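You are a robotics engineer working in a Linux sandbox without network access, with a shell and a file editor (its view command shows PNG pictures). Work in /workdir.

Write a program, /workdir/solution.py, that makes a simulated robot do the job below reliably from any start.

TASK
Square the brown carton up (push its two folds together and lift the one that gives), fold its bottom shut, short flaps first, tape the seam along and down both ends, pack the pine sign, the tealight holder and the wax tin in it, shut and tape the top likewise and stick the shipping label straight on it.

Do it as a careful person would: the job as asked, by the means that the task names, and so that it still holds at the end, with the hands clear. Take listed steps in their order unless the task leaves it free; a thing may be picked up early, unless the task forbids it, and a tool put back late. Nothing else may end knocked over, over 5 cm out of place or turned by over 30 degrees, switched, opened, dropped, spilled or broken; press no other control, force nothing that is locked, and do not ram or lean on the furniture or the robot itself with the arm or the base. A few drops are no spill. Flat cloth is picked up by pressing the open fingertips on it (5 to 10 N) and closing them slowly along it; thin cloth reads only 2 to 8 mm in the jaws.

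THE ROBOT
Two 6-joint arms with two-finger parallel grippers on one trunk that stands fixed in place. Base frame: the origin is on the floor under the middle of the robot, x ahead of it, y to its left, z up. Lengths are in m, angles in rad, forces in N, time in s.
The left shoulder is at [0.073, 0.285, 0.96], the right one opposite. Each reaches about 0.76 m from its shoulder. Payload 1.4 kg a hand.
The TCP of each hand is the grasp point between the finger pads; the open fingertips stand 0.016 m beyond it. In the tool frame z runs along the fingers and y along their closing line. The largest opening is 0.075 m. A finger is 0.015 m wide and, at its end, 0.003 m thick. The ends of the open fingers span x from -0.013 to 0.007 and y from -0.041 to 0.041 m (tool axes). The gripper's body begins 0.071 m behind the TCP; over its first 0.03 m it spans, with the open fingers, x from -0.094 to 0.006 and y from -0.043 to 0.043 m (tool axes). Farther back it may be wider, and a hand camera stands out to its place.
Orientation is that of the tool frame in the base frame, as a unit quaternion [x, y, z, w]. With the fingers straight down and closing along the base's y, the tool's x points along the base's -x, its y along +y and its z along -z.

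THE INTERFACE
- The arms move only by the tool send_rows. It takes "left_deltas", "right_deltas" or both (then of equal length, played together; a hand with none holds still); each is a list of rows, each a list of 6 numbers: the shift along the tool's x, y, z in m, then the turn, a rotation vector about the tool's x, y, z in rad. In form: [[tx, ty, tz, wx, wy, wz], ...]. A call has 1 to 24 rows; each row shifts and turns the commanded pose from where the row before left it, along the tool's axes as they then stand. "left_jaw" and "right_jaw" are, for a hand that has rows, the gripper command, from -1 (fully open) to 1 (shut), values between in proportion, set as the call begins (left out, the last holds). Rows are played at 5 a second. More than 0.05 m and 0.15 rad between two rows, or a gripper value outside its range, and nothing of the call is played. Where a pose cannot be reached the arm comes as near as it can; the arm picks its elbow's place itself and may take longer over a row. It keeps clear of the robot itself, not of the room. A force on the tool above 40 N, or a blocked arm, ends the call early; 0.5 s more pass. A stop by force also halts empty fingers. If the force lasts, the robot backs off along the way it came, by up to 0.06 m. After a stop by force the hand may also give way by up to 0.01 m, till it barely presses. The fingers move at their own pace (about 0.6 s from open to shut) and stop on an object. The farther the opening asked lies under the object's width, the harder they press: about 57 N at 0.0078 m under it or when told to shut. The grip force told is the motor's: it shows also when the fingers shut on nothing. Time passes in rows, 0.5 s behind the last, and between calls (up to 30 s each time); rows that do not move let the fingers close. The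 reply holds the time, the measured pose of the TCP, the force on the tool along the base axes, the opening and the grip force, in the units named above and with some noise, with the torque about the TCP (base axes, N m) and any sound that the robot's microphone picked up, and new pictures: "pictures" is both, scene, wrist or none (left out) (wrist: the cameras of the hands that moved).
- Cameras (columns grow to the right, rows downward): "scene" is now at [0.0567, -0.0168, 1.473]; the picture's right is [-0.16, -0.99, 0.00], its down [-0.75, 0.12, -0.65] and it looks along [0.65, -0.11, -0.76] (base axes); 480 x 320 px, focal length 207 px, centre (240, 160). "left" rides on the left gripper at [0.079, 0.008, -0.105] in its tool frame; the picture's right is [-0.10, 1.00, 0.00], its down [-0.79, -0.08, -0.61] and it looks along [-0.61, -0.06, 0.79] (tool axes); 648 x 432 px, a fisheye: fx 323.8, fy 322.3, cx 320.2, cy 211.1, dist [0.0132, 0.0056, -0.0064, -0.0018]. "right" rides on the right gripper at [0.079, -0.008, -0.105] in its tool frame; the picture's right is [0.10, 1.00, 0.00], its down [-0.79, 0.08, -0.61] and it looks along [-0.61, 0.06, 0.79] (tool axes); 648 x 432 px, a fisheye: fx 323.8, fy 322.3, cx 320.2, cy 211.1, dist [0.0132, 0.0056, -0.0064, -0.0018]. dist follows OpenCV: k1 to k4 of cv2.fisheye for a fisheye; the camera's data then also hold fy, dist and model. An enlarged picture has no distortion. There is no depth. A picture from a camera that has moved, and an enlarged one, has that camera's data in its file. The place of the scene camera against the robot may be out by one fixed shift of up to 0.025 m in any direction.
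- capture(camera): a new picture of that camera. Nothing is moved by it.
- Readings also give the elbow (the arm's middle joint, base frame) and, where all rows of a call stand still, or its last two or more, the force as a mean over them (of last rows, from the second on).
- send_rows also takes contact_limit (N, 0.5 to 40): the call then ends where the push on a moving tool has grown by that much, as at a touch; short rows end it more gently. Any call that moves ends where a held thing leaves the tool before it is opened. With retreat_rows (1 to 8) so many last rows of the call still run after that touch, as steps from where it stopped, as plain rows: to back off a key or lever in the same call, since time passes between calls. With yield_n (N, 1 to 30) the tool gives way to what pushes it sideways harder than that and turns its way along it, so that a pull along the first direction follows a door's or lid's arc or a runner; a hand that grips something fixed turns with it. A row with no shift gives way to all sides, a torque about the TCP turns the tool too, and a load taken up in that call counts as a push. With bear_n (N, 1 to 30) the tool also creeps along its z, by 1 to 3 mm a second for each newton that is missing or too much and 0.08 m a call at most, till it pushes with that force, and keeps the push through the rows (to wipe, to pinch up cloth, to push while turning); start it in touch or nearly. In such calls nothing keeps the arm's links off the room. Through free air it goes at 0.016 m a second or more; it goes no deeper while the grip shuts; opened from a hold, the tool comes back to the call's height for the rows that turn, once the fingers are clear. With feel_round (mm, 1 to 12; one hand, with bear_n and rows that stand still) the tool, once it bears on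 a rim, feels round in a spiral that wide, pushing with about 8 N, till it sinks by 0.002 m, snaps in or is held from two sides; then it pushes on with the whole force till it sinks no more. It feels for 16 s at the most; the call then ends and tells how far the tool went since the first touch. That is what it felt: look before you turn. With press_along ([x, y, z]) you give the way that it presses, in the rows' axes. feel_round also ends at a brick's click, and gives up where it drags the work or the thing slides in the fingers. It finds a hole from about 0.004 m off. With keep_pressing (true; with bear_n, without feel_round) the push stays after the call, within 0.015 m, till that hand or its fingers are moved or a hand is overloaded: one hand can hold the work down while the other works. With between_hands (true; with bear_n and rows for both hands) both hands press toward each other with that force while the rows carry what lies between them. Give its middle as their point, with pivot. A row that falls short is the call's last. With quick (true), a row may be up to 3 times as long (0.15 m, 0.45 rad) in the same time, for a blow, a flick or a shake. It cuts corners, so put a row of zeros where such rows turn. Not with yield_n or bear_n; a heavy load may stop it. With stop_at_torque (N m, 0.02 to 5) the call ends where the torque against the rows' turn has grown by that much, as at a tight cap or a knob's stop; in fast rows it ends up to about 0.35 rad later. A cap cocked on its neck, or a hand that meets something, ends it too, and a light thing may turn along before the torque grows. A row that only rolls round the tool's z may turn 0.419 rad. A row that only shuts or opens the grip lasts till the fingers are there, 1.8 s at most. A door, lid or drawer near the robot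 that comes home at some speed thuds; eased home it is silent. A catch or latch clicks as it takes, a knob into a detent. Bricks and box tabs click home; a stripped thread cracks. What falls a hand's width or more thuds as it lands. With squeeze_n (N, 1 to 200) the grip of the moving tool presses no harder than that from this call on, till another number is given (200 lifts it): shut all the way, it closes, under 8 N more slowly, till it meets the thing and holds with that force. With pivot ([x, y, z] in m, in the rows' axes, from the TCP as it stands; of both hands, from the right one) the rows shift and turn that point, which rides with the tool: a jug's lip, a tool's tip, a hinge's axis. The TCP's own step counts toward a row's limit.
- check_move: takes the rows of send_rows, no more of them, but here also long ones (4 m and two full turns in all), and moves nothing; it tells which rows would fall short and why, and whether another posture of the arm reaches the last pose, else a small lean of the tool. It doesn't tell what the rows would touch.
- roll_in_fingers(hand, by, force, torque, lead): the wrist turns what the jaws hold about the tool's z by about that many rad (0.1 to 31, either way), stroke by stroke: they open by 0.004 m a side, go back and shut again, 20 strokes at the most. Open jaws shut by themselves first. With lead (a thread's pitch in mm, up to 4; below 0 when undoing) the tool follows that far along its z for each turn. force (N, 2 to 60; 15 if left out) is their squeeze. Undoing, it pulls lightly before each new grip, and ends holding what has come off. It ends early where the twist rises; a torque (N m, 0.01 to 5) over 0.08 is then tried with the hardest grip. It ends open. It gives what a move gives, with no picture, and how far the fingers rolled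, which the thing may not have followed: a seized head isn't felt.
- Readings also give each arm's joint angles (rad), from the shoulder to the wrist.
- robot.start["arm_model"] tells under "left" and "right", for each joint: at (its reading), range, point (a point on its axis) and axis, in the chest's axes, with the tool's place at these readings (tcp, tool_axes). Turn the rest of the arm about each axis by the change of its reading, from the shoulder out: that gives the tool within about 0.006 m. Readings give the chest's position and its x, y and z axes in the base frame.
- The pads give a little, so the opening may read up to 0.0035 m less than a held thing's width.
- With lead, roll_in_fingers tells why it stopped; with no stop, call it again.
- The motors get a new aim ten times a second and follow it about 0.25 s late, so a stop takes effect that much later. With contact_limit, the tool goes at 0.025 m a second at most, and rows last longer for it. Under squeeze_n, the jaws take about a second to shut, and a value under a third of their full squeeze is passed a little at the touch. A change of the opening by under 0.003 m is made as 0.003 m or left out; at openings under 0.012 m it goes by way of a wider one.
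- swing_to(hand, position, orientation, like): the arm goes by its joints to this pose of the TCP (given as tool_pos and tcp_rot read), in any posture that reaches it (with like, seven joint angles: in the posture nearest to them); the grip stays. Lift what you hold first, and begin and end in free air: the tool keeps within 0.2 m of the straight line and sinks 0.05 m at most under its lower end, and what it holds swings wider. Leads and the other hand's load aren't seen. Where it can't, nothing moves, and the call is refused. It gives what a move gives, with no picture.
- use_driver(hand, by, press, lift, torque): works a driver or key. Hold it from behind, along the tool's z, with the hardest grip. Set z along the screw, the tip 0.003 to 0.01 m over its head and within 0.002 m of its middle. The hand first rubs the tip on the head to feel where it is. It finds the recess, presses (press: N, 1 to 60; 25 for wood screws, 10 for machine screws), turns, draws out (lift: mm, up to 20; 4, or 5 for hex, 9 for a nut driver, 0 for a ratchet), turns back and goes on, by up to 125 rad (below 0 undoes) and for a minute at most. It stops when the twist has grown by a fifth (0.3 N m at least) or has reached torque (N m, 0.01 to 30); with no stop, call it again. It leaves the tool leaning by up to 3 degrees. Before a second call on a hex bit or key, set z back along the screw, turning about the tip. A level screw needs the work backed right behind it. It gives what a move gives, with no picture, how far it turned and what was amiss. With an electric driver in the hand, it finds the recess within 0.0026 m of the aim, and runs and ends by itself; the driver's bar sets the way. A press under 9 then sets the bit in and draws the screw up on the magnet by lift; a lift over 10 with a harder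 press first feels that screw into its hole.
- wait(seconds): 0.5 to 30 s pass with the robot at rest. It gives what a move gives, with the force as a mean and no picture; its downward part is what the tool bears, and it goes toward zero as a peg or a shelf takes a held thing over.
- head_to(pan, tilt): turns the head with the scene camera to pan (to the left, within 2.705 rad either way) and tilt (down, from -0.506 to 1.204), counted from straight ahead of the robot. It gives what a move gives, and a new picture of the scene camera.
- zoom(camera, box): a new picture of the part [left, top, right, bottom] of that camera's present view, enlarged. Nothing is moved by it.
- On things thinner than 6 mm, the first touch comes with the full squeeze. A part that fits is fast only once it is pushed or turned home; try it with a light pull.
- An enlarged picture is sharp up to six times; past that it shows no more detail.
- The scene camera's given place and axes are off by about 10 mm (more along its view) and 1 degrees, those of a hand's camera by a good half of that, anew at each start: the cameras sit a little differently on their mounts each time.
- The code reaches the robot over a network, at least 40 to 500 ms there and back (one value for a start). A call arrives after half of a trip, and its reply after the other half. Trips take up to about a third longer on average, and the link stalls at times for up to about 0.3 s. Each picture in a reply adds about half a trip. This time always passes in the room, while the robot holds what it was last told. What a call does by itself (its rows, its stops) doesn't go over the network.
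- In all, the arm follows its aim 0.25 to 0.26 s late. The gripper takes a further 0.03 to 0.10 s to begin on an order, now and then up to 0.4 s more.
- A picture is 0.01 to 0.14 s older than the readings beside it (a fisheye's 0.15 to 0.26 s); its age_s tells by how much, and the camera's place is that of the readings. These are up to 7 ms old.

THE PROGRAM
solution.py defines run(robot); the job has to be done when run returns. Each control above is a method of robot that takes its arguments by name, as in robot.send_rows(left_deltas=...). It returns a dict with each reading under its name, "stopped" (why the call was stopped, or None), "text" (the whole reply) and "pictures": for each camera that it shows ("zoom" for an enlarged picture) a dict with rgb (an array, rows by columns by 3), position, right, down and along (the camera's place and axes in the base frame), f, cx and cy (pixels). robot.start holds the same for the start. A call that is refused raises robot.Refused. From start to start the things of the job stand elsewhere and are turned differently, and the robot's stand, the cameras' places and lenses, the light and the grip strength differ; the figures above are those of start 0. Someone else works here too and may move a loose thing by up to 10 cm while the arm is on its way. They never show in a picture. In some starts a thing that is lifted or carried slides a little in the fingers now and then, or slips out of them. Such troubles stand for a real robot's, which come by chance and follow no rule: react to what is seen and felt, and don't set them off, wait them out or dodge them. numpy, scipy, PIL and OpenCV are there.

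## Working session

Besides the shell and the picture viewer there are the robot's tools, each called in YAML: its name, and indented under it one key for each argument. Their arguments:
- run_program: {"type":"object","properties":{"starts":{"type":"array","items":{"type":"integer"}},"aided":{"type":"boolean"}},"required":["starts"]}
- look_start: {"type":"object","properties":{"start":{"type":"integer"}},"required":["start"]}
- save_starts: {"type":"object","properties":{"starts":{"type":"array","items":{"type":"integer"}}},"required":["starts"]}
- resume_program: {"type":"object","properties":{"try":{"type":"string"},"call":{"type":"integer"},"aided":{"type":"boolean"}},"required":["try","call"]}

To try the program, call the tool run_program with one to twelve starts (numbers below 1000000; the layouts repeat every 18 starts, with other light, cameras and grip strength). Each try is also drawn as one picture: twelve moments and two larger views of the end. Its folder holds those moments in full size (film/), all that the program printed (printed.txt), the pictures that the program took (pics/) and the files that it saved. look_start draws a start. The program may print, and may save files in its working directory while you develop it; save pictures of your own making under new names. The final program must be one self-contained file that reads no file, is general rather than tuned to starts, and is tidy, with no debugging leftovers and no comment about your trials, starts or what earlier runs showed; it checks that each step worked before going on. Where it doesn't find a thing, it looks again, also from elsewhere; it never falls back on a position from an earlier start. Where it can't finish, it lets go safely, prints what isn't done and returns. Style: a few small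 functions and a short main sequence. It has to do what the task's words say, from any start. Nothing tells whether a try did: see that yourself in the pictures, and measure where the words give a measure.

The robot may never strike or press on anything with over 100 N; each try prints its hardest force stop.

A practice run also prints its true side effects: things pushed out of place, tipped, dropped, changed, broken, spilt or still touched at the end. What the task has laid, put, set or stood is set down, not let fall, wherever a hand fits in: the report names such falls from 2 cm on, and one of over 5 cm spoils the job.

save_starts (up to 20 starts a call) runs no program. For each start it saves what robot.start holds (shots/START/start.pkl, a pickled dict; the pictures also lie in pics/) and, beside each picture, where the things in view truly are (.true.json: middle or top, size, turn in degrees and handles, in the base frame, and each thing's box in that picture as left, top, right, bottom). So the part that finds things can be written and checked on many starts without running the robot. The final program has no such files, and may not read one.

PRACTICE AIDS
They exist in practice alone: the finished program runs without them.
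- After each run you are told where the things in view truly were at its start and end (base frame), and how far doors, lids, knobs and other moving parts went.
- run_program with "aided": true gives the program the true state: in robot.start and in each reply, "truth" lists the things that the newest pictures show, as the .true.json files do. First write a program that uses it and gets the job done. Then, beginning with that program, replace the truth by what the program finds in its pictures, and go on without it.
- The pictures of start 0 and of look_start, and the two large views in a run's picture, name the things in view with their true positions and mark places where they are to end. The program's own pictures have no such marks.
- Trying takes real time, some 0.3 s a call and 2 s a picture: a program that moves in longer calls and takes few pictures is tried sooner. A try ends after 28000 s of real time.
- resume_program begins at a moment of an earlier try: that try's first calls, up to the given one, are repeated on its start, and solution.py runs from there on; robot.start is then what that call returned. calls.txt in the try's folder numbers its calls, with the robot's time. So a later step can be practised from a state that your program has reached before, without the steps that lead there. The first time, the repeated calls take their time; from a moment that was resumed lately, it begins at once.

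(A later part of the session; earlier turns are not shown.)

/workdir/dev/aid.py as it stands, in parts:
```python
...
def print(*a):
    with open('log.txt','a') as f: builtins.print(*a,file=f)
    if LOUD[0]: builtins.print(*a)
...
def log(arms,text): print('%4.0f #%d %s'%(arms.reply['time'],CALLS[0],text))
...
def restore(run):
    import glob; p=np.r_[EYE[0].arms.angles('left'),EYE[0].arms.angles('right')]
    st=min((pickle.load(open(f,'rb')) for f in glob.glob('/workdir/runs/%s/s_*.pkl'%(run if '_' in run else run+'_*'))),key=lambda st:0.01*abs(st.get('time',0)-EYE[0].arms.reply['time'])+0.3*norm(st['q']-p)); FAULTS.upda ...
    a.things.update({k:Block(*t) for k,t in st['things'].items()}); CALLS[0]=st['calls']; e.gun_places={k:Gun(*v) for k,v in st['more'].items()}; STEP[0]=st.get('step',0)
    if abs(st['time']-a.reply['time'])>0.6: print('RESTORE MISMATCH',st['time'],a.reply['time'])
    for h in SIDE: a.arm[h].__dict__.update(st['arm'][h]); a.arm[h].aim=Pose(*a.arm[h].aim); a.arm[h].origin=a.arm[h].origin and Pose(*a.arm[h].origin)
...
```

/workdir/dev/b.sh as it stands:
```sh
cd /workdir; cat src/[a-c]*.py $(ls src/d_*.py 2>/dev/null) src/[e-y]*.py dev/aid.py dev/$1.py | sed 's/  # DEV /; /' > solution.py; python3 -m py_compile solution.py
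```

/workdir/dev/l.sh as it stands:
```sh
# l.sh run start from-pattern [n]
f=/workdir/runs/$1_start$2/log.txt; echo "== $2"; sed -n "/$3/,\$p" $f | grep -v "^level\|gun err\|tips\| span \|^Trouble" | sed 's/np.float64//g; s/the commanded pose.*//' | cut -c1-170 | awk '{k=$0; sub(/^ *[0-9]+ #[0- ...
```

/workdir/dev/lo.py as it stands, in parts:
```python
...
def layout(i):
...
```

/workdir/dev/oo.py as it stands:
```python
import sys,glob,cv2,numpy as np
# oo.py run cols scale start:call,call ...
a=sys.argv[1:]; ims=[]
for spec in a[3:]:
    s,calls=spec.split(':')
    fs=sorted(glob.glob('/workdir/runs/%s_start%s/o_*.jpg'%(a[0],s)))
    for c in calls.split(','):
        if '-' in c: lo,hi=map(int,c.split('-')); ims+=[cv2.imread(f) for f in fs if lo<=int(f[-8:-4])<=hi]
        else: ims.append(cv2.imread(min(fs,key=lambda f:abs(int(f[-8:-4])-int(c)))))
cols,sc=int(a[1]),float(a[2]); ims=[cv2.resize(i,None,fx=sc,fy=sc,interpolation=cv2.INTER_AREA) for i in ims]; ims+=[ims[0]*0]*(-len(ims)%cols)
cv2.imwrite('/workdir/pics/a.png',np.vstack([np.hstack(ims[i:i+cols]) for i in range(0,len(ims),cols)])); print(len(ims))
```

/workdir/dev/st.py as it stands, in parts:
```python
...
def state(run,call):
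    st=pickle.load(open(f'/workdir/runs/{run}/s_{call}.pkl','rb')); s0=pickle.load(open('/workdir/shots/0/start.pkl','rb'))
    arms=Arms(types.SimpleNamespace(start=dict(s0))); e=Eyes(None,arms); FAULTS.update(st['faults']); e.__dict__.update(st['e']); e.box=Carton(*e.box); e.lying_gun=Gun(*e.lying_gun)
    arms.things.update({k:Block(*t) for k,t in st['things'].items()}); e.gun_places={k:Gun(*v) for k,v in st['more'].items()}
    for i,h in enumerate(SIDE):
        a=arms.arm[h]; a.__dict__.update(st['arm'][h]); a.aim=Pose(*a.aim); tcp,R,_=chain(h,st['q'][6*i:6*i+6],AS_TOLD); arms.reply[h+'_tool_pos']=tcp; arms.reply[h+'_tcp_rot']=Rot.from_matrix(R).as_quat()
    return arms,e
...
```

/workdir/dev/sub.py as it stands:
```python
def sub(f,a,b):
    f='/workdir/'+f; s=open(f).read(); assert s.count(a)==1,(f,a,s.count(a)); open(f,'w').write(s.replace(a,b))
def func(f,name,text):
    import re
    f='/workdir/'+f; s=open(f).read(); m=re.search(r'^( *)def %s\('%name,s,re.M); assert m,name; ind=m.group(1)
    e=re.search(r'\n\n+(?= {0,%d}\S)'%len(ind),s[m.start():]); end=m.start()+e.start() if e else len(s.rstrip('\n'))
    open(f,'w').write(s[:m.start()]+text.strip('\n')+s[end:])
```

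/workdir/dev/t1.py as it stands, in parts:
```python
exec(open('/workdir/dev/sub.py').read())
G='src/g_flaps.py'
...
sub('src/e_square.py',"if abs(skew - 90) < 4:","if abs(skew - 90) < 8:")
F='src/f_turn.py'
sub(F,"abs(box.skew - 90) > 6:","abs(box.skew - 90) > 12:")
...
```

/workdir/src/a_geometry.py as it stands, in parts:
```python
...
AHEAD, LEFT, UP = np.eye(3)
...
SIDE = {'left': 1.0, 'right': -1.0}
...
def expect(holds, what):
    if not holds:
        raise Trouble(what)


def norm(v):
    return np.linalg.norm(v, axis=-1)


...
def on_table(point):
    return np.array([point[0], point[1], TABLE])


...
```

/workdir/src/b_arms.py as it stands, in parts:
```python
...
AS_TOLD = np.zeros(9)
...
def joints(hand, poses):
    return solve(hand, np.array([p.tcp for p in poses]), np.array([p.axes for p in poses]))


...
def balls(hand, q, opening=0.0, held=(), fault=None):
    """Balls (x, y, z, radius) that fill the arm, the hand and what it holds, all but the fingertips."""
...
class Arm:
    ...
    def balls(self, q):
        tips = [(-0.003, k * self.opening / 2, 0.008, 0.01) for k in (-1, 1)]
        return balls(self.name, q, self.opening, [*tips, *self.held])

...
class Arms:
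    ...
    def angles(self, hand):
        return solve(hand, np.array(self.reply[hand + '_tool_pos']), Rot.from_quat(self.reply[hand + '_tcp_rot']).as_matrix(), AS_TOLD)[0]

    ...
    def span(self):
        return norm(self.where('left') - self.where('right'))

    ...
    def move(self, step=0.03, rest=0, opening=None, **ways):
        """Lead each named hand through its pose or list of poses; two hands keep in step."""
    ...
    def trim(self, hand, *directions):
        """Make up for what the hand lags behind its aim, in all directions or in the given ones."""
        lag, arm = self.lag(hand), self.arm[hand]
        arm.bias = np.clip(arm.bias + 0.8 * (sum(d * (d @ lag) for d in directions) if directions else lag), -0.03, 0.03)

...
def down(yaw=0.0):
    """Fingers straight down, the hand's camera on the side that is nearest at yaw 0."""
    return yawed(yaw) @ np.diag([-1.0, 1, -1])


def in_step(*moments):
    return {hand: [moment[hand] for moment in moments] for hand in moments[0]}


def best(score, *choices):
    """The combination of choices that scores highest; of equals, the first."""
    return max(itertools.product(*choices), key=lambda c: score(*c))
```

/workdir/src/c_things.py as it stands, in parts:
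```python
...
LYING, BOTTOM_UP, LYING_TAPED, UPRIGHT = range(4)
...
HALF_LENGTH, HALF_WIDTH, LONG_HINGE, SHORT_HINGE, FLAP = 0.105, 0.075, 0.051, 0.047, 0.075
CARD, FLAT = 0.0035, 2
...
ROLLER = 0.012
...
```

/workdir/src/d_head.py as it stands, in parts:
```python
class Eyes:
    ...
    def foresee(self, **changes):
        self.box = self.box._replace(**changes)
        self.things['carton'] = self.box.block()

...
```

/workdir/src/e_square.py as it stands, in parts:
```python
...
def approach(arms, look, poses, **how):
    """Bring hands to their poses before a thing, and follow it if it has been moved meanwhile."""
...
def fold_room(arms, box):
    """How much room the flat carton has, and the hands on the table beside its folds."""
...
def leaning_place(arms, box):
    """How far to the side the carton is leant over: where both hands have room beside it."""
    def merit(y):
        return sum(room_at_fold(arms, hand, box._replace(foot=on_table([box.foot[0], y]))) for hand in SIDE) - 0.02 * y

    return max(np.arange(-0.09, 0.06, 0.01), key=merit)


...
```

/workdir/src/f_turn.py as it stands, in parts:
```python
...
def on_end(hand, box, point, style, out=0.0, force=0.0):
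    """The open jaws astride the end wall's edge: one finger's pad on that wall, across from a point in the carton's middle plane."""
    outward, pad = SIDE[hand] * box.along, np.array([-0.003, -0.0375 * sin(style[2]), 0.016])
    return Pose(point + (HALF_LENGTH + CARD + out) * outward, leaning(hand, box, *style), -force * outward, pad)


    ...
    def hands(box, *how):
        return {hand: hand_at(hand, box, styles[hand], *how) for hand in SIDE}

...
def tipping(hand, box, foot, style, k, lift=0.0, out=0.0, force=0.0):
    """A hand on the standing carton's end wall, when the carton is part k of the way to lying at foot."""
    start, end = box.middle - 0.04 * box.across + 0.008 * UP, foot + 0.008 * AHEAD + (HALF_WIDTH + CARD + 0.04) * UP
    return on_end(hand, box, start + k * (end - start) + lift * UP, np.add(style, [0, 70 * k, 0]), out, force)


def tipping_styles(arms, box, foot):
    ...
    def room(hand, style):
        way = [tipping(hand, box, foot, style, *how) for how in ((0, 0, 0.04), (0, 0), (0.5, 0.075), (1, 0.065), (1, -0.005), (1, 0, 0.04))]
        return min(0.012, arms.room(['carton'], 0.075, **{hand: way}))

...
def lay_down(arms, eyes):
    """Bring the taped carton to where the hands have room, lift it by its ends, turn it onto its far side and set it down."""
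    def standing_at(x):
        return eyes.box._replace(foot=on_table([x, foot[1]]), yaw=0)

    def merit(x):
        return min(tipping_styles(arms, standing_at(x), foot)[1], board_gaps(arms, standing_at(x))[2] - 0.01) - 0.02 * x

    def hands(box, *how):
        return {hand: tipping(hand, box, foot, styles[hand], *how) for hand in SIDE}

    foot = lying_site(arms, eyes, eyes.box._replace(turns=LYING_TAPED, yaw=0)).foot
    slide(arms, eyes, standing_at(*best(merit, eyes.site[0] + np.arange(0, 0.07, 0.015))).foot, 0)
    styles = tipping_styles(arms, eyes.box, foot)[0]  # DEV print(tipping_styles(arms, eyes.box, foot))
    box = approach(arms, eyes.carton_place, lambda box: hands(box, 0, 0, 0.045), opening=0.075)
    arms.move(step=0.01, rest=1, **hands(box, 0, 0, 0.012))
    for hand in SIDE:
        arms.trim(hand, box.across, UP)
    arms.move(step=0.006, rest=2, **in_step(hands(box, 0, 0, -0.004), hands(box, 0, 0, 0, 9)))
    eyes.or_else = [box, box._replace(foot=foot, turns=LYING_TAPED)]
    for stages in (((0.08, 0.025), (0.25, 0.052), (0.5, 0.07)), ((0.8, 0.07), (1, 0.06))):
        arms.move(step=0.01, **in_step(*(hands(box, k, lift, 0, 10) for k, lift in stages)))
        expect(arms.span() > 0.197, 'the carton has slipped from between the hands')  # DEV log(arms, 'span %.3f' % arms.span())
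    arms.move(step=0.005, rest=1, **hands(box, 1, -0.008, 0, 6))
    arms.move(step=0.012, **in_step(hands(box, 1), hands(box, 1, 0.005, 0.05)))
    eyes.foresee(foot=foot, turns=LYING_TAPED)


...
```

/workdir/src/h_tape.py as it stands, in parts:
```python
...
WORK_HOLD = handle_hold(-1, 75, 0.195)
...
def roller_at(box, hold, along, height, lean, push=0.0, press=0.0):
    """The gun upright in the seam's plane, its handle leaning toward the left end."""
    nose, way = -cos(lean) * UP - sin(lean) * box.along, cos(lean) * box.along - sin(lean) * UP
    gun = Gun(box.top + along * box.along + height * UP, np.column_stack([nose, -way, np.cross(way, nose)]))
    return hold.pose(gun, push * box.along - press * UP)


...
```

View /workdir/pics/a.png

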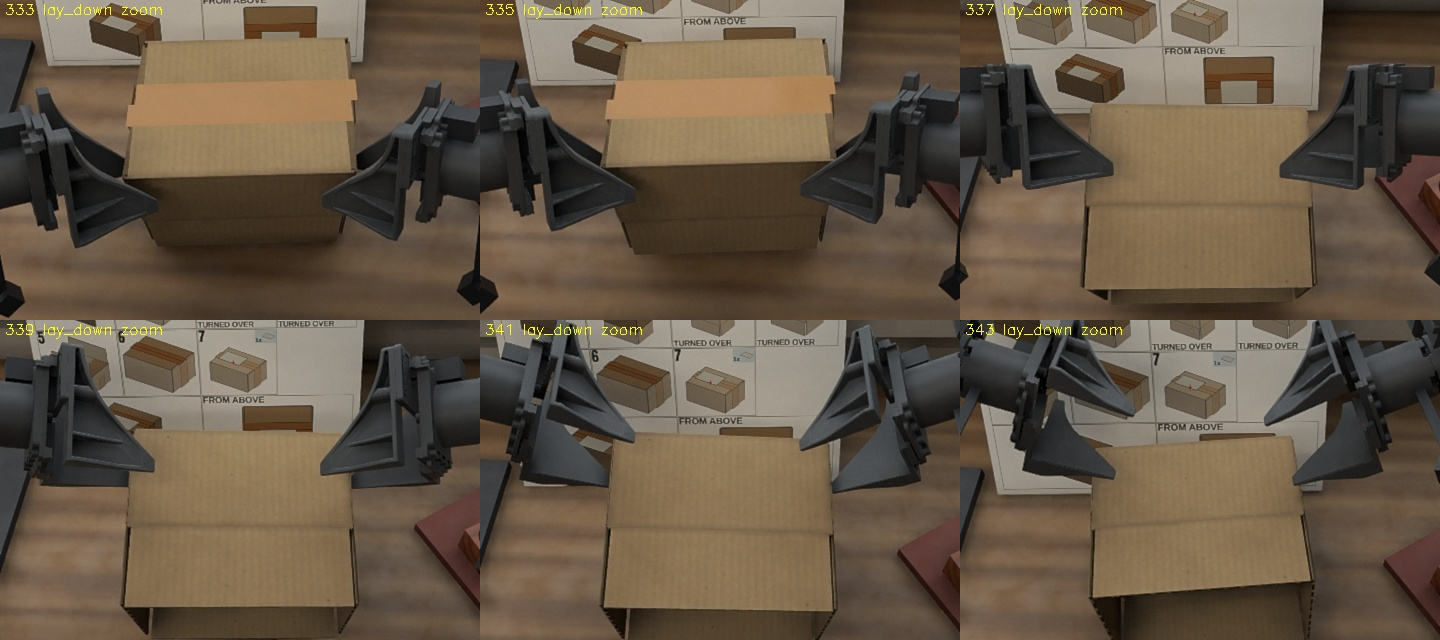

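```bash
cd /workdir && grep -l "lay_down" runs/1[45]*/log.txt | tr '\n' ' '; for s in 10 14 3 9; do sh dev/l.sh 150 $s "> lay_down" 12; done; grep -n -A22 "^def tipping(" src_bak144/f_turn.py | head -60; grep -A22 "^def lay_down" src_bak144/f_turn.py
```

```text
runs/147_start0/log.txt runs/147_start14/log.txt runs/147_start3/log.txt runs/147_start4/log.txt runs/150_start10/log.txt runs/150_start14/log.txt runs/150_start3/log.txt runs/150_start9/log.txt runs/151_start14/log.txt runs/152_start14/log.txt runs/155_start10/log.txt runs/155_start14/log.txt runs/155_start16/log.txt runs/155_start4/log.txt runs/155_start6/log.txt runs/157_start10/log.txt == 10
 784 #452 > lay_down
 784 #453 > shift
{'left': (38, 70, -90), 'right': (30, 70, 90)} [0.012, 0.012]
 799 #462 BOX 1 (0.385 0.032) y1 a90[90 90 90 90]
({'left': (26, 35, -90), 'right': (26, 35, 90)}, 0.012)
 819 #471 BOX 2 (0.416 0.028) y1 a90 TRUE 2 (0.416 0.024) y1 a88
 819 #471 > shift
{'left': (10, 45), 'right': (10, 45)} [0.012, 0.012]
 819 #472 BOX 2 (0.416 0.028) y1 a90 TRUE 2 (0.416 0.024) y1 a88
 832 #480 BOX 2 (0.424 0.031) y-12 a90 TRUE 2 (0.423 0.027) y-12 a88
 832 #480 > stand_up
 838 #482 BOX 2 (0.424 0.031) y-12 a90 TRUE 2 (0.423 0.027) y-12 a88
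== 14
 601 #303 > lay_down
 601 #304 > shift
{'left': (30, 58, -90), 'right': (30, 85, 90)} [0.012, 0.012]
 609 #307 BOX 1 (0.352 -0.015) y-32 a90[90 90 90 90] TRUE 1 (0.348 -0.020) y-32 a87[90 90 92 97]
 620 #313 BOX 1 (0.378 -0.036) y1 a90[90 90 90 90] TRUE 1 (0.376 -0.042) y1 a87[90 90 92 97]
({'left': (26, 35, -90), 'right': (26, 35, 90)}, 0.012)
 620 #314 BOX 1 (0.378 -0.036) y1 a90[90 90 90 90] TRUE 1 (0.376 -0.042) y1 a87[90 90 92 97]
 640 #322 BOX 2 (0.379 -0.024) y5 a90 TRUE 1 (0.416 -0.031) y3 a88[90 90 92 97] OFF 44 -4 Q 1.00 0.05 0.80
 640 #323 BOX 1 (0.393 -0.024) y5 a90[90 90 90 90] TRUE 1 (0.415 -0.031) y3 a88[90 90 92 97] OFF 44 -4 Q 0.99 0.09 0.92
 640 #323 > lay_down
 640 #324 BOX 1 (0.394 -0.024) y5 a90[90 90 90 90] TRUE 1 (0.415 -0.031) y3 a88[90 90 92 97] OFF 44 -4 Q 0.98 0.05 0.95
 640 #325 BOX 1 (0.394 -0.024) y5 a90[90 90 90 90] TRUE 1 (0.415 -0.031) y3 a88[90 90 92 97] OFF 44 -4 Q 0.98 0.08 0.92
== 3
 578 #305 > lay_down
 578 #306 > shift
{'left': (38, 58, -90), 'right': (30, 70, 90)} [-0.079, 0.012]
     #308 REACH left [0.54  0.165 0.891] [-0.   1.2  0.4  1.7 -1.   1. ] [-0.14]
     #310 REACH left [0.482 0.135 0.888] [-0.1  1.2  0.6  1.8 -1.   1. ] [-0.25]
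     #311 REACH left [0.468 0.116 0.888] [-0.1  1.   0.8  1.6 -1.   0.9] [-0.06]
     #312 REACH left [0.464 0.111 0.9  ] [-0.2  1.   0.8  1.6 -1.   0.9] [-0.06]
 598 #316 BOX 1 (0.393 -0.003) y-5 a90[90 90 90 90] TRUE 1 (0.415 -0.003) y-4 a89[90 90 92 90] Q 1.00 0.05 0.76
 598 #317 BOX 1 (0.416 -0.005) y-4 a90[90 90 90 90]
 598 #317 > shift
{'left': (30, 70, -90), 'right': (30, 70, 90)} [0.012, 0.012]
 613 #326 BOX 1 (0.379 -0.001) y-0 a90[90 90 90 90]
== 9
 604 #311 > lay_down
 604 #312 > shift
{'left': (38, 58, -90), 'right': (30, 70, 90)} [0.012, 0.012]
 621 #321 BOX 1 (0.386 0.035) y1 a90[90 90 90 90]
({'left': (26, 35, -90), 'right': (26, 35, 90)}, 0.012)
 641 #330 BOX 2 (0.442 0.035) y1 a90 TRUE 2 (0.441 0.028) y1 a88
 641 #330 > shift
{'left': (0, 38), 'right': (10, 45)} [-0.022, 0.012]
 641 #331 BOX 2 (0.442 0.035) y2 a90 TRUE 2 (0.441 0.028) y1 a88
 656 #339 BOX 2 (0.450 0.040) y-10 a90 TRUE 2 (0.449 0.033) y-10 a88
 656 #339 > stand_up
 661 #341 BOX 2 (0.449 0.041) y-10 a90 TRUE 2 (0.449 0.033) y-10 a88
def lay_down(arms, eyes, foot):
    """Lift the taped carton by its ends, turn it onto its far side and set it down."""
    def hand_at(hand, box, style, k, lift=0.0, out=0.0, force=0.0):
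        start, end = box.middle - 0.04 * box.across + 0.015 * UP, foot + 0.015 * AHEAD + (HALF_WIDTH + CARD + 0.04) * UP
        return on_end(hand, box, start + k * (end - start) + lift * UP, np.add(style, [0, 62 * k, 0]), out, force)

    def hands(box, *how):
        return {hand: hand_at(hand, box, styles[hand], *how) for hand in SIDE}

    def room(hand, style):
        way = [hand_at(hand, box, style, *how) for how in ((0, 0, 0.04), (0, 0), (0.5, 0.05), (1, 0.03), (1, -0.005), (1, 0, 0.04))]
        return min(0.012, arms.room(['carton'], 0.075, **{hand: way}))

    box = eyes.carton()
    styles = {hand: best(lambda *style: room(hand, style), (26, 32), (35, 45, 25), (90, -90)) for hand in SIDE}  # DEV print(styles, [round(float(room(h, styles[h])), 3) for h in SIDE])
    box = approach(arms, eyes.carton_place, lambda box: hands(box, 0, 0, 0.045), opening=0.075)
    arms.move(step=0.01, rest=1, **hands(box, 0, 0, 0.012))
    for hand in SIDE:
        arms.trim(hand, box.across, UP)
    arms.move(step=0.006, rest=2, **in_step(hands(box, 0, 0, -0.004), hands(box, 0, 0, 0, 9)))
    eyes.or_else = [box, box._replace(foot=foot, turns=LYING_TAPED)]
    arms.move(step=0.008, **in_step(*(hands(box, k, lift, 0, 9) for k, lift in ((0.1, 0.025), (0.3, 0.05), (0.55, 0.062), (0.8, 0.06), (1, 0.045)))))
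    arms.move(step=0.005, rest=1, **hands(box, 1, -0.008, 0, 6))
```

```bash
cd /workdir && grep "STEP 7" runs/155_start{4,6,14,16}/log.txt; cat > dev/m3.py <<'E'
TRIES=2; TRACE={'lay_down'}; SHOW='zoom'; FORCES=False; SPLIT=1; LOCAL=True
def main(arms,eyes):
    restore('155')
    lay_down(arms,eyes)
E
sh dev/b.sh m3
```

```text
runs/155_start4/log.txt: 635 #298 STEP 7 turning the carton upright
runs/155_start6/log.txt: 652 #302 STEP 7 turning the carton upright
runs/155_start14/log.txt: 604 #302 STEP 7 turning the carton upright
runs/155_start16/log.txt: 626 #317 STEP 7 turning the carton upright
```

resume_program:
  try: "155_start14"
  call: 302
  aided: true

```text
start 14: the program ran to its end; ended at 645 s after 30 calls; force stops 0; side effects: none; picture: runs/158_start14/film.png
truly, at the start (base frame, m): pine sign middle [0.267, -0.421, 0.764], turned 57.0 degrees; brown carton inside top [0.285, -0.005, 0.818], turned -90.0 degrees; tealight holder middle [0.394, -0.45, 0.775], turned 51.0 degrees; wax tin middle [0.337, -0.53, 0.769], turned 55.0 degrees; shipping label middle [0.405, 0.357, 0.83], turned -90.0 degrees; brown carton left bottom flap middle [0.245, 0.025, 0.748], turned to 0.0 degrees (shut 90.0, open 0.0); brown carton left wall middle [0.33, 0.025, 0.748], turned to 2.0 degrees (shut 90.0, open 0.0); brown carton front bottom flap middle [0.241, -0.005, 0.742], turned to 0.0 degrees (shut 90.0, open 0.0); brown carton left top flap middle [0.415, 0.025, 0.748], turned to 0.0 degrees (shut 90.0, open 0.0); brown carton front top flap middle [0.419, -0.005, 0.742], turned to 0.0 degrees (shut 90.0, open 0.0); brown carton right bottom flap middle [0.245, -0.185, 0.744], turned to -0.0 degrees (shut 90.0, open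 0.0); brown carton back bottom flap middle [0.241, -0.155, 0.751], turned to 0.0 degrees (shut 90.0, open 0.0); red tape gun middle [0.333, 0.217, 0.784], turned 0.0 degrees; brown carton back wall middle [0.33, -0.155, 0.751], turned to 178.0 degrees (shut 90.0, open 0.0); red work board middle [0.324, -0.462, 0.747], turned 55.0 degrees; brown carton back top flap middle [0.419, -0.155, 0.751], turned to 0.0 degrees (shut 90.0, open 0.0)
truly, at the end (base frame, m): brown carton middle [0.429, -0.061, 0.895], turned -100.0 degrees; pine sign middle [0.267, -0.421, 0.764], turned 57.0 degrees; brown carton inside top [0.473, -0.068, 0.819], turned -100.0 degrees; tealight holder middle [0.394, -0.45, 0.775], turned 51.0 degrees; wax tin middle [0.337, -0.53, 0.769], turned 55.0 degrees; shipping label middle [0.405, 0.357, 0.83], turned -90.0 degrees; brown carton front top flap middle [0.342, -0.045, 0.896], turned to -0.2 degrees (shut 90.0, open 0.0); brown carton front bottom flap middle [0.479, -0.069, 0.857], turned to 90.5 degrees (shut 90.0, open 0.0); brown carton right wall middle [0.411, -0.167, 0.819], turned to 89.2 degrees (shut 90.0, open 0.0); brown carton left wall middle [0.448, 0.044, 0.818], turned to 89.2 degrees (shut 90.0, open 0.0); brown carton left top flap middle [0.364, 0.058, 0.818], turned to 0.0 degrees (shut 90.0, open 0.0); brown carton left bottom flap middle [0.485, -0.002, 0.819], turned to 93.8 degrees (shut 90.0, open 0.0); brown carton right top flap middle [0.327, -0.152, 0.819], turned to 0.0 degrees (shut 90.0, open 0.0); brown carton back bottom flap middle [0.479, -0.071, 0.78], turned to 90.3 degrees (shut 90.0, open 0.0); carton leaflet middle [0.602, -0.081, 0.873], turned -90.0 degrees; brown carton back wall middle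 [0.429, -0.063, 0.742], turned to 90.8 degrees (shut 90.0, open 0.0)
truly, parts that move: brown carton left bottom flap turns from 90 (shut) to 0 (open) degrees: 0 at the start, -44.1 to 170.4 on the way, 93.8 at the end; brown carton left wall turns from 90 (shut) to 0 (open) degrees: 2 at the start, 2 to 135 on the way, 89.2 at the end; brown carton front bottom flap turns from 90 (shut) to 0 (open) degrees: 0 at the start, -2.9 to 90.9 on the way, 90.5 at the end; brown carton left top flap turns from 90 (shut) to 0 (open) degrees: 0 at the start, 0 to 0 on the way, 0 at the end; brown carton front top flap turns from 90 (shut) to 0 (open) degrees: 0 at the start, -0.6 to 4.1 on the way, -0.2 at the end; brown carton right bottom flap turns from 90 (shut) to 0 (open) degrees: -0 at the start, -44 to 172 on the way, 95.3 at the end; brown carton back bottom flap turns from 90 (shut) to 0 (open) degrees: 0 at the start, -6.9 to 90.7 on the way, 90.3 at the end; brown carton back wall turns from 90 (shut) to 0 (open) degrees: 178 at the start, 45 to 178 on the way, 90.8 at the end
#333 TROUBLE the carton has slipped from between the hands
```

```bash
cd /workdir && grep "lay_d\|span" runs/158_start14/log.txt | sed 's/a8[0-9]\[[^]]*\]//' | cut -c1-170; python3 dev/oo.py 158 4 0.75 14:321-333
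```

```text
 604 #304 > lay_down
 628 #319  .lay_d L(-3 1 -2) R(2 0 2) T 1 (0.366 -0.069) y0  in (-10 122 -34)(25 -90 35) (-6 -118 -41)(19 94 28)
 630 #321  .lay_d L(-5 -4 0) R(-4 5 2) T 1 (0.374 -0.068) y1  in (-8 110 -39)(26 -89 37) (-6 -107 -44)(21 93 31)
 632 #323  .lay_d L(0 2 -3) R(-2 0 3) T 1 (0.371 -0.067) y2  in (-9 108 -39)(25 -91 33) (-2 -107 -45)(20 93 32)
 634 #325  .lay_d L(-3 4 -7) R(-4 1 1) T 1 (0.377 -0.069) y2  OFF 8 1 0.020 in (-12 108 -37)(21 -92 34) (-6 -106 -43)(19 93 32)
 636 #327  .lay_d L(-7 5 -8) R(-7 2 -1) T 2 (0.342 -0.068) y-0 a89 OFF 10 3 0.048 in (-6 108 -61)(-33 -92 22) (-4 -107 -64)(-27 92 27)
 638 #329  .lay_d L(0 8 -9) R(-5 -5 -5) T 2 (0.437 -0.063) y-10 a89 in (83 82 -124)(-31 -87 38) (42 -118 -120)(5 95 29)
 638 #329 span 0.204
 640 #331  .lay_d L(6 24 -17) R(-2 -20 -18) T 2 (0.429 -0.061) y-10 a89 in (47 69 -130)(-10 -92 37) (11 -100 -131)(17 95 25)
 642 #333  .lay_d L(9 24 -16) R(-5 -23 -19) T 2 (0.429 -0.061) y-10 a89 in (32 71 -116)(0 -93 36) (-10 -94 -119)(24 94 24)
8
```

View /workdir/pics/a.png

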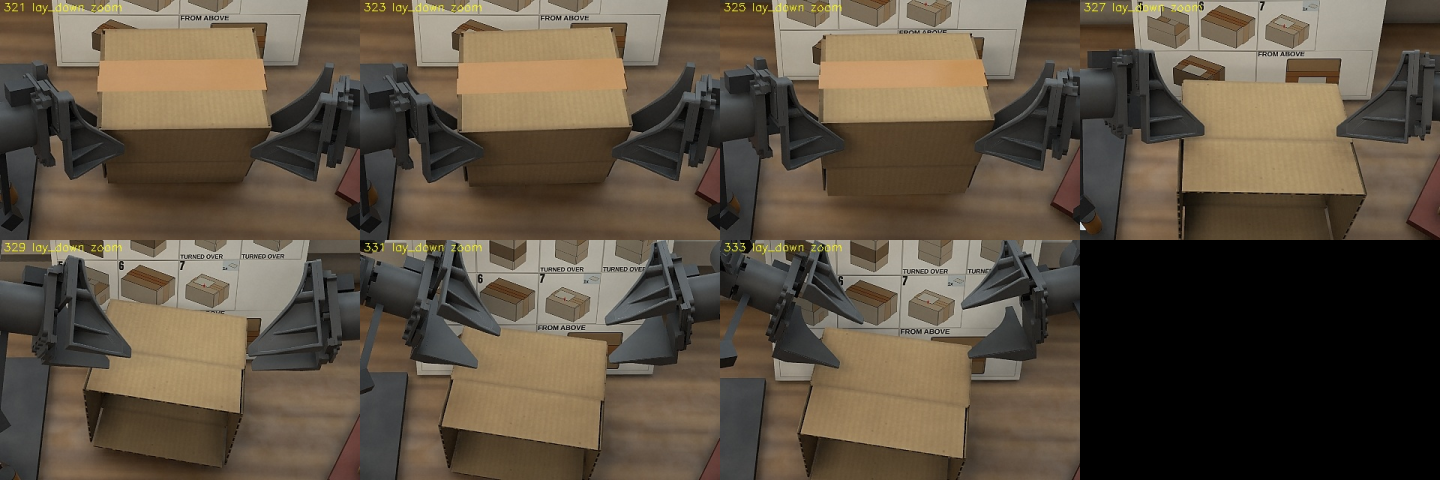

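resume_program:
  try: "155_start6"
  call: 302
  aided: true

```text
start 6: the program ran to its end; ended at 707 s after 36 calls; force stops 0; side effects: none; picture: runs/159_start6/film.png
truly, at the start (base frame, m): pine sign middle [0.513, -0.523, 0.764], turned -168.0 degrees; brown carton inside top [0.466, 0.028, 0.818], turned -107.0 degrees; tealight holder middle [0.442, -0.414, 0.775], turned -174.0 degrees; wax tin middle [0.538, -0.396, 0.769], turned -170.0 degrees; shipping label middle [0.646, 0.452, 0.83], turned -87.0 degrees; brown carton left bottom flap middle [0.436, 0.069, 0.748], turned to 0.0 degrees (shut 90.0, open 0.0); brown carton front bottom flap middle [0.424, 0.041, 0.742], turned to 0.0 degrees (shut 90.0, open 0.0); brown carton back bottom flap middle [0.38, -0.102, 0.751], turned to 0.0 degrees (shut 90.0, open 0.0); brown carton left wall middle [0.518, 0.044, 0.748], turned to 2.0 degrees (shut 90.0, open 0.0); brown carton back wall middle [0.464, -0.128, 0.751], turned to 178.0 degrees (shut 90.0, open 0.0); brown carton left top flap middle [0.599, 0.019, 0.748], turned to 0.0 degrees (shut 90.0, open 0.0); brown carton back top flap middle [0.549, -0.154, 0.751], turned to 0.0 degrees (shut 90.0, open 0.0); brown carton front top flap middle [0.594, -0.011, 0.742], turned to 0.0 degrees (shut 90.0, open 0.0); red tape gun middle [0.582, 0.309, 0.784], turned 3.0 degrees; black work board middle [0.585, 0.377, 0.747], turned -87.0 degrees; red work board middle [0.5, -0.454, 0.747], turned -170.0 degrees
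truly, at the end (base frame, m): brown carton middle [0.434, 0.028, 0.895], turned -91.0 degrees; pine sign middle [0.513, -0.523, 0.764], turned -168.0 degrees; brown carton inside top [0.478, 0.027, 0.819], turned -91.0 degrees; tealight holder middle [0.442, -0.414, 0.775], turned -174.0 degrees; wax tin middle [0.538, -0.396, 0.769], turned -170.0 degrees; shipping label middle [0.646, 0.452, 0.83], turned -87.0 degrees; brown carton right wall middle [0.431, -0.078, 0.818], turned to 90.5 degrees (shut 90.0, open 0.0); brown carton left wall middle [0.436, 0.136, 0.819], turned to 90.5 degrees (shut 90.0, open 0.0); brown carton left bottom flap middle [0.481, 0.097, 0.818], turned to 91.0 degrees (shut 90.0, open 0.0); brown carton right top flap middle [0.347, -0.075, 0.819], turned to 1.1 degrees (shut 90.0, open 0.0); brown carton left top flap middle [0.351, 0.137, 0.819], turned to 0.3 degrees (shut 90.0, open 0.0); brown carton front bottom flap middle [0.484, 0.027, 0.857], turned to 90.2 degrees (shut 90.0, open 0.0); brown carton front top flap middle [0.345, 0.03, 0.895], turned to 1.3 degrees (shut 90.0, open 0.0); brown carton back bottom flap middle [0.484, 0.029, 0.78], turned to 90.4 degrees (shut 90.0, open 0.0); brown carton back wall middle [0.434, 0.03, 0.742], turned to 89.5 degrees (shut 90.0, open 0.0); red tape gun middle [0.486, 0.415, 0.784], turned -82.0 degrees
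truly, parts that move: brown carton left bottom flap turns from 90 (shut) to 0 (open) degrees: 0 at the start, -43.8 to 168.8 on the way, 91 at the end; brown carton front bottom flap turns from 90 (shut) to 0 (open) degrees: 0 at the start, -2.3 to 90.7 on the way, 90.2 at the end; brown carton back bottom flap turns from 90 (shut) to 0 (open) degrees: 0 at the start, -9.2 to 90.6 on the way, 90.4 at the end; brown carton left wall turns from 90 (shut) to 0 (open) degrees: 2 at the start, 2 to 135 on the way, 90.5 at the end; brown carton back wall turns from 90 (shut) to 0 (open) degrees: 178 at the start, 45 to 178 on the way, 89.5 at the end; brown carton left top flap turns from 90 (shut) to 0 (open) degrees: 0 at the start, -0.1 to 3.2 on the way, 0.3 at the end; brown carton back top flap turns from 90 (shut) to 0 (open) degrees: 0 at the start, -3.6 to 4.7 on the way, 1.3 at the end; brown carton front top flap turns from 90 (shut) to 0 (open) degrees: 0 at the start, -7.8 to 4.7 on the way, 1.3 at the end
```

```bash
cd /workdir && grep "lay_d\|span" runs/159_start6/log.txt | sed 's/a8[0-9]\[[^]]*\]//' | cut -c1-170
```

```text
 652 #304 > lay_down
 679 #319  .lay_d L(-1 -2 -1) R(-3 -1 -3) T 1 (0.399 0.028) y-2 a91[90 90 94 98] in (-12 125 -39)(26 -90 35) (-14 -116 -36)(26 90 34)
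 681 #321  .lay_d L(-1 -4 2) R(-3 1 -1) T 1 (0.404 0.031) y-2 a91[90 90 94 98] in (-9 108 -44)(27 -89 36) (-12 -105 -40)(26 90 35)
 683 #323  .lay_d L(3 3 1) R(0 -4 -3) T 1 (0.400 0.030) y-1 a90[90 90 94 98] in (-10 107 -44)(26 -91 33) (-14 -104 -41)(26 90 34)
 685 #325  .lay_d L(1 3 0) R(-1 -4 0) T 1 (0.404 0.030) y-2 a91[90 90 94 98] OFF 5 1 0.014 in (-14 107 -41)(23 -91 34) (-17 -103 -37)(26 90 34)
 687 #327  .lay_d L(-4 4 -5) R(-5 -3 -4) T 1 (0.410 0.029) y-1 a91[90 90 93 98] OFF 39 0 0.020 in (-17 107 -45)(9 -91 41) (-17 -103 -45)(8 90 43)
 689 #329  .lay_d L(-4 4 -2) R(-1 -3 -2) T 2 (0.407 0.028) y-2 a91 OFF -19 -1 0.064 in (-18 106 -54)(-1 -90 43) (-16 -103 -52)(-1 90 43)
 689 #329 span 0.209
 692 #331  .lay_d L(-3 3 -1) R(0 -4 0) T 2 (0.434 0.029) y-1 a90 OFF -20 -0 0.059 in (-17 106 -53)(15 -90 41) (-14 -104 -52)(16 90 42)
 694 #333  .lay_d L(-4 3 0) R(-1 -5 1) T 2 (0.452 0.029) y-1 a90 OFF -20 0 0.046 in (-16 106 -52)(24 -90 36) (-14 -103 -52)(25 89 37)
 694 #333 span 0.209
 698 #335  .lay_d L(-1 2 -6) R(0 -4 -6) T 2 (0.434 0.029) y-1 a91 in (-14 107 -38)(12 -90 41) (-13 -104 -38)(11 90 42)
 700 #337  .lay_d L(-3 0 -2) R(-2 -1 -6) T 2 (0.434 0.029) y-1 a91 in (-16 110 -42)(11 -90 41) (-15 -106 -46)(11 90 42)
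 703 #339  .lay_d L(-5 1 -5) R(-3 -3 -6) T 2 (0.434 0.029) y-1 a91 in (-18 159 -50)(11 -90 42) (-16 -154 -51)(11 90 43)
```

```bash
cd /workdir && cat > /tmp/e.py <<'E'
exec(open('/workdir/dev/sub.py').read())
func('src/f_turn.py','tipping','''def tipping(hand, box, foot, style, k=0.0, angle=0.0, lift=0.0, out=0.0, force=0.0):
    """A hand on the standing carton's end wall, turned by angle and part k of the way to where the carton lies at foot."""
    start, end = box.middle - 0.036 * box.across + 0.008 * UP, foot + 0.008 * AHEAD + (HALF_WIDTH + CARD + 0.04) * UP
    return on_end(hand, box, start + k * (end - start) + lift * UP, np.add(style, [0, angle, 0]), out, force)
''')
sub('src/f_turn.py',"((0, 0, 0.04), (0, 0), (0.5, 0.075), (1, 0.065), (1, -0.005), (1, 0, 0.04))","((0, 0, 0, 0.04), (), (0, 40, 0.05), (0.2, 62, 0.07), (1, 70), (1, 70, 0, 0.04))")
s=open('/workdir/src/f_turn.py').read()
a=s.index("    box = approach(arms, eyes.carton_place, lambda box: hands(box, 0, 0, 0.045)"); b=s.index("    eyes.foresee(foot=foot, turns=LYING_TAPED)")
s=s[:a]+'''    box = approach(arms, eyes.carton_place, lambda box: hands(box, out=0.045), opening=0.075)
    arms.move(step=0.01, rest=1, **hands(box, out=0.012))
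    for hand in SIDE:
        arms.trim(hand, box.across, UP)
    arms.move(step=0.006, rest=2, **in_step(hands(box, out=-0.004), hands(box, force=9)))
    eyes.or_else = [box, box._replace(foot=foot, turns=LYING_TAPED)]
    for stages in (((0, 12, 0.019), (0, 25, 0.034), (0, 40, 0.044), (0.15, 62, 0.064)), ((0.6, 70, 0.05), (0.9, 70, 0.025))):
        arms.move(step=0.01, **in_step(*(hands(box, *stage, force=10) for stage in stages)))
        expect(arms.span() > 0.197, 'the carton has slipped from between the hands')
    arms.move(step=0.005, rest=1, **hands(box, 1, 70, -0.006, force=6))
    arms.move(step=0.012, **in_step(hands(box, 1, 70), hands(box, 1, 70, 0.005, 0.05)))
'''+s[b:]
s=s.replace('''    def hands(box, *how):
        return {hand: tipping(hand, box, foot, styles[hand], *how) for hand in SIDE}''','''    def hands(box, *stage, **how):
        return {hand: tipping(hand, box, foot, styles[hand], *stage, **how) for hand in SIDE}''')
s=s.replace('''"""Bring the taped carton to where the hands have room, lift it by its ends, turn it onto its far side and set it down."""''','''"""Bring the taped carton to where the hands have room, take it by its ends and roll it onto its far side.
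    Its far edge is kept near the table, so that it does not swing out of the hands."""''')
open('/workdir/src/f_turn.py','w').write(s)
E
python3 /tmp/e.py; sh dev/b.sh m3; cat > /tmp/t.py <<'E'
exec(open('/workdir/dev/st.py').read())
import glob,re
end=HALF_LENGTH+CARD+ROLLER
for f in sorted(glob.glob('/workdir/runs/15[05]_*/log.txt')):
  for c in re.findall(r'#(\d+) > run_strip',open(f).read()):
    run=f.split('/')[-2]; arms,e=state(run,int(c)); box=e.box; qr=arms.angles('right'); out=[]
    for place in ((-end-0.025,0.05,8),(-end-0.025,0,7),(-end-0.025,-0.052,6)):
        ql=joints('left',[roller_at(box,WORK_HOLD,*place)])[0][0]
        a,b=balls('left',ql,0.02,fault=AS_TOLD),balls('right',qr,0,fault=AS_TOLD)
        d=norm(a[:,None,:3]-b[None,:,:3])-a[:,None,3]-b[None,:,3]; i,j=np.unravel_index(d.argmin(),d.shape)
        out.append('%.0f(%d,%d)'%(1000*d.min(),i,j))
    print(run,c,box.foot[:2].round(3),round(box.yaw),*out,qr.round(2))
E
python3 /tmp/t.py
```

```text
150_start10 412 [0.377 0.032] -29 72(26,5) 72(26,6) 86(26,7) [0.28 0.52 1.78 0.69 0.9  1.78]
150_start14 265 [ 0.351 -0.016] -32 64(26,5) 68(26,6) 80(24,1) [0.17 0.34 2.06 0.62 0.96 1.71]
150_start3 265 [0.398 0.021] -34 80(26,6) 61(29,20) 59(29,20) [0.25 0.54 1.77 0.66 0.94 1.82]
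150_start3 488 [0.394 0.026] -28 74(25,5) 61(29,20) 56(29,20) [0.25 0.77 1.71 0.57 0.95 1.68]
150_start9 273 [0.397 0.027] -32 80(26,4) 81(26,5) 88(24,2) [0.23 0.64 1.59 0.86 0.95 1.77]
150_start9 491 [0.398 0.034] -28 76(25,2) 74(24,2) 85(24,1) [0.25 0.86 1.52 0.79 0.95 1.68]
155_start10 276 [0.38  0.022] -29 69(26,5) 70(26,6) 85(26,7) [0.27 0.52 1.78 0.72 0.93 1.74]
155_start14 265 [ 0.358 -0.019] -29 56(26,5) 62(24,2) 71(24,1) [0.17 0.42 1.94 0.74 0.95 1.62]
155_start16 279 [0.338 0.03 ] -31 89(26,6) 89(29,20) 81(29,20) [0.31 0.41 1.96 0.64 0.94 1.84]
155_start16 523 [0.33 0.03] -27 89(24,2) 87(29,20) 79(29,20) [0.31 0.63 1.96 0.51 0.95 1.7 ]
155_start4 260 [ 0.442 -0.026] -31 63(25,4) 61(25,4) 63(24,2) [0.11 0.78 1.36 1.09 0.98 1.5 ]
155_start4 479 [ 0.449 -0.022] -32 67(25,4) 66(24,2) 77(11,2) [0.12 0.91 1.45 0.83 0.98 1.56]
155_start6 265 [0.396 0.031] -31 77(26,5) 76(26,6) 88(26,6) [0.26 0.57 1.72 0.69 0.95 1.72]
155_start6 480 [0.41  0.026] -28 71(26,5) 76(24,2) 89(29,20) [0.24 0.81 1.62 0.64 0.95 1.61]
155_start7 266 [ 0.406 -0.033] -29 49(26,4) 51(24,2) 56(24,2) [0.12 0.58 1.68 0.91 0.92 1.43]
```

resume_program:
  try: "155_start14"
  call: 302
  aided: true

```text
start 14: the program ran to its end; ended at 643 s after 28 calls; force stops 0; side effects: none; picture: runs/160_start14/film.png
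truly, at the start (base frame, m): pine sign middle [0.267, -0.421, 0.764], turned 57.0 degrees; brown carton inside top [0.285, -0.005, 0.818], turned -90.0 degrees; tealight holder middle [0.394, -0.45, 0.775], turned 51.0 degrees; wax tin middle [0.337, -0.53, 0.769], turned 55.0 degrees; shipping label middle [0.405, 0.357, 0.83], turned -90.0 degrees; brown carton left bottom flap middle [0.245, 0.025, 0.748], turned to 0.0 degrees (shut 90.0, open 0.0); brown carton left wall middle [0.33, 0.025, 0.748], turned to 2.0 degrees (shut 90.0, open 0.0); brown carton front bottom flap middle [0.241, -0.005, 0.742], turned to 0.0 degrees (shut 90.0, open 0.0); brown carton left top flap middle [0.415, 0.025, 0.748], turned to 0.0 degrees (shut 90.0, open 0.0); brown carton front top flap middle [0.419, -0.005, 0.742], turned to 0.0 degrees (shut 90.0, open 0.0); brown carton right bottom flap middle [0.245, -0.185, 0.744], turned to -0.0 degrees (shut 90.0, open 0.0); brown carton back bottom flap middle [0.241, -0.155, 0.751], turned to 0.0 degrees (shut 90.0, open 0.0); red tape gun middle [0.333, 0.217, 0.784], turned 0.0 degrees; brown carton back wall middle [0.33, -0.155, 0.751], turned to 178.0 degrees (shut 90.0, open 0.0); red work board middle [0.324, -0.462, 0.747], turned 55.0 degrees; brown carton back top flap middle [0.419, -0.155, 0.751], turned to 0.0 degrees (shut 90.0, open 0.0)
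truly, at the end (base frame, m): brown carton middle [0.411, -0.065, 0.895], turned -107.0 degrees; pine sign middle [0.267, -0.421, 0.764], turned 57.0 degrees; shipping label middle [0.405, 0.357, 0.83], turned -90.0 degrees; brown carton front top flap middle [0.326, -0.039, 0.896], turned to -0.1 degrees (shut 90.0, open 0.0); brown carton right top flap middle [0.298, -0.143, 0.819], turned to 0.0 degrees (shut 90.0, open 0.0); brown carton right wall middle [0.379, -0.168, 0.819], turned to 89.2 degrees (shut 90.0, open 0.0); brown carton left top flap middle [0.361, 0.061, 0.818], turned to 0.0 degrees (shut 90.0, open 0.0); brown carton left wall middle [0.442, 0.036, 0.818], turned to 89.2 degrees (shut 90.0, open 0.0); brown carton front bottom flap middle [0.459, -0.08, 0.857], turned to 90.5 degrees (shut 90.0, open 0.0); brown carton left bottom flap middle [0.473, -0.013, 0.819], turned to 93.8 degrees (shut 90.0, open 0.0); brown carton back top flap middle [0.325, -0.041, 0.742], turned to 0.9 degrees (shut 90.0, open 0.0); brown carton back bottom flap middle [0.459, -0.081, 0.78], turned to 90.3 degrees (shut 90.0, open 0.0); brown carton back wall middle [0.41, -0.067, 0.742], turned to 90.8 degrees (shut 90.0, open 0.0); carton leaflet middle [0.602, -0.081, 0.873], turned -90.0 degrees; red tape gun middle [0.287, 0.325, 0.784], turned -79.0 degrees; black work board middle [0.34, 0.285, 0.747], turned -90.0 degrees
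truly, parts that move: brown carton left bottom flap turns from 90 (shut) to 0 (open) degrees: 0 at the start, 0 to 94.8 on the way, 93.8 at the end; brown carton left wall turns from 90 (shut) to 0 (open) degrees: 2 at the start, 2 to 89.2 on the way, 89.2 at the end; brown carton front bottom flap turns from 90 (shut) to 0 (open) degrees: 0 at the start, 0 to 90.6 on the way, 90.5 at the end; brown carton left top flap turns from 90 (shut) to 0 (open) degrees: 0 at the start, 0 to 0 on the way, 0 at the end; brown carton front top flap turns from 90 (shut) to 0 (open) degrees: 0 at the start, -0.7 to 0 on the way, -0.1 at the end; brown carton right bottom flap turns from 90 (shut) to 0 (open) degrees: -0 at the start, -0 to 97.7 on the way, 95.6 at the end; brown carton back bottom flap turns from 90 (shut) to 0 (open) degrees: 0 at the start, 0 to 90.4 on the way, 90.3 at the end; brown carton back wall turns from 90 (shut) to 0 (open) degrees: 178 at the start, 90.8 to 178 on the way, 90.8 at the end
#331 TROUBLE the carton has slipped from between the hands
```

```bash
cd /workdir && grep "lay_d\|span" runs/160_start14/log.txt | sed 's/a[89][0-9]\[[^]]*\]//' | cut -c1-170
```

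```text
 604 #304 > lay_down
 629 #319  .lay_d L(-1 3 -2) R(-1 0 -3) T 1 (0.352 -0.069) y-0  in (-10 120 -32)(20 -94 27) (-11 -118 -34)(14 94 32)
 630 #321  .lay_d L(-6 -3 1) R(-1 5 8) T 1 (0.361 -0.068) y0  in (-7 109 -36)(20 -93 29) (0 -108 -43)(16 92 35)
 633 #323  .lay_d L(-1 3 -1) R(0 0 6) T 1 (0.358 -0.068) y1  in (-8 108 -37)(21 -94 25) (3 -106 -44)(14 93 34)
 634 #325  .lay_d L(-3 5 -6) R(-4 3 4) T 1 (0.360 -0.069) y2  OFF 12 1 0.015 in (-10 108 -36)(18 -96 23) (0 -107 -44)(14 92 36)
 636 #327  .lay_d L(-7 4 -5) R(-4 2 5) T 1 (0.357 -0.069) y2  OFF 22 1 0.022 in (-11 108 -35)(19 -95 24) (0 -107 -43)(15 92 35)
 638 #329  .lay_d L(-4 3 -2) R(-5 2 3) T 1 (0.358 -0.069) y0  OFF 33 0 0.023 in (-8 108 -46)(22 -94 25) (-2 -107 -45)(17 94 31)
 640 #331  .lay_d L(1 14 -11) R(4 -14 -9) T 2 (0.411 -0.066) y-17 a89 in (102 66 -129)(-21 -93 30) (51 -116 -126)(27 92 27)
```

```bash
cd /workdir && cat > /tmp/t.py <<'E'
exec(open('/workdir/dev/lo.py').read())
for i in range(18):
    arms,e=layout(i); box=e.box
    at=lambda x,y: box._replace(foot=on_table([x,y]),yaw=0)
    goal=at(*best(lambda *place: fold_room(arms, at(*place)) - 0.02 * norm(at(*place).foot - e.site), e.site[0] + np.arange(-0.01, 0.05, 0.01), np.arange(-0.1, 0.2, 0.005)))
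    stay=abs(box.foot[0] - goal.foot[0]) < 0.03 and abs(box.yaw) < 9 and fold_room(arms, box) > fold_room(arms, goal) - 0.008
    b=box if stay else goal
    print(i,'site',e.site[:2].round(2),'box',box.foot[:2].round(2),round(box.yaw),'goal',goal.foot[:2].round(3),round(1000*fold_room(arms,goal)),'stay' if stay else '','lean',round(leaning_place(arms,b._replace(skew=60)),2),'shift',round(min(0,leaning_place(arms,b._replace(skew=60))-b.foot[1]),3))
E
python3 /tmp/t.py
```

```text
0 site [0.38 0.03] box [ 0.43 -0.09] -3 goal [0.377 0.03 ] 15  lean -0.09 shift -0.12
1 site [0.39 0.03] box [0.43 0.04] 0 goal [0.389 0.03 ] 15  lean -0.09 shift -0.12
2 site [ 0.38 -0.02] box [ 0.43 -0.12] 8 goal [ 0.383 -0.02 ] 15  lean -0.09 shift -0.07
3 site [0.38 0.03] box [0.39 0.06] -6 goal [0.366 0.09 ] 15  lean -0.05 shift -0.14
4 site [ 0.44 -0.01] box [ 0.5  -0.12] -4 goal [ 0.44 -0.01] 15  lean -0.09 shift -0.08
5 site [0.38 0.03] box [0.45 0.06] -14 goal [0.388 0.055] 15  lean -0.08 shift -0.135
6 site [0.4  0.03] box [0.51 0.01] -17 goal [0.4  0.03] 15  lean -0.09 shift -0.12
7 site [ 0.41 -0.02] box [ 0.45 -0.02] 4 goal [ 0.396 -0.02 ] 14  lean -0.09 shift -0.07
8 site [0.38 0.03] box [0.36 0.09] 2 goal [0.37  0.065] 15 stay lean -0.09 shift -0.181
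9 site [0.38 0.03] box [ 0.38 -0.01] 2 goal [0.382 0.015] 6  lean -0.09 shift -0.105
10 site [0.38 0.03] box [0.4  0.18] -6 goal [0.365 0.155] 12  lean 0.03 shift -0.125
11 site [0.38 0.03] box [0.4  0.02] -7 goal [0.42  0.065] 4  lean -0.02 shift -0.085
12 site [0.38 0.03] box [ 0.43 -0.04] 4 goal [0.388 0.015] 15  lean -0.09 shift -0.105
13 site [ 0.4  -0.05] box [0.45 0.01] 10 goal [ 0.386 -0.04 ] 10  lean -0.09 shift -0.05
14 site [ 0.36 -0.  ] box [ 0.33 -0.  ] 0 goal [0.36 0.  ] 15  lean -0.09 shift -0.09
15 site [ 0.38 -0.03] box [ 0.3  -0.01] -2 goal [ 0.37  -0.015] 2  lean -0.09 shift -0.075
16 site [0.35 0.03] box [0.29 0.09] 13 goal [0.36 0.06] 11  lean -0.08 shift -0.14
17 site [ 0.38 -0.  ] box [0.34 0.01] 11 goal [ 0.42  -0.035] 11  lean -0.09 shift -0.055
```

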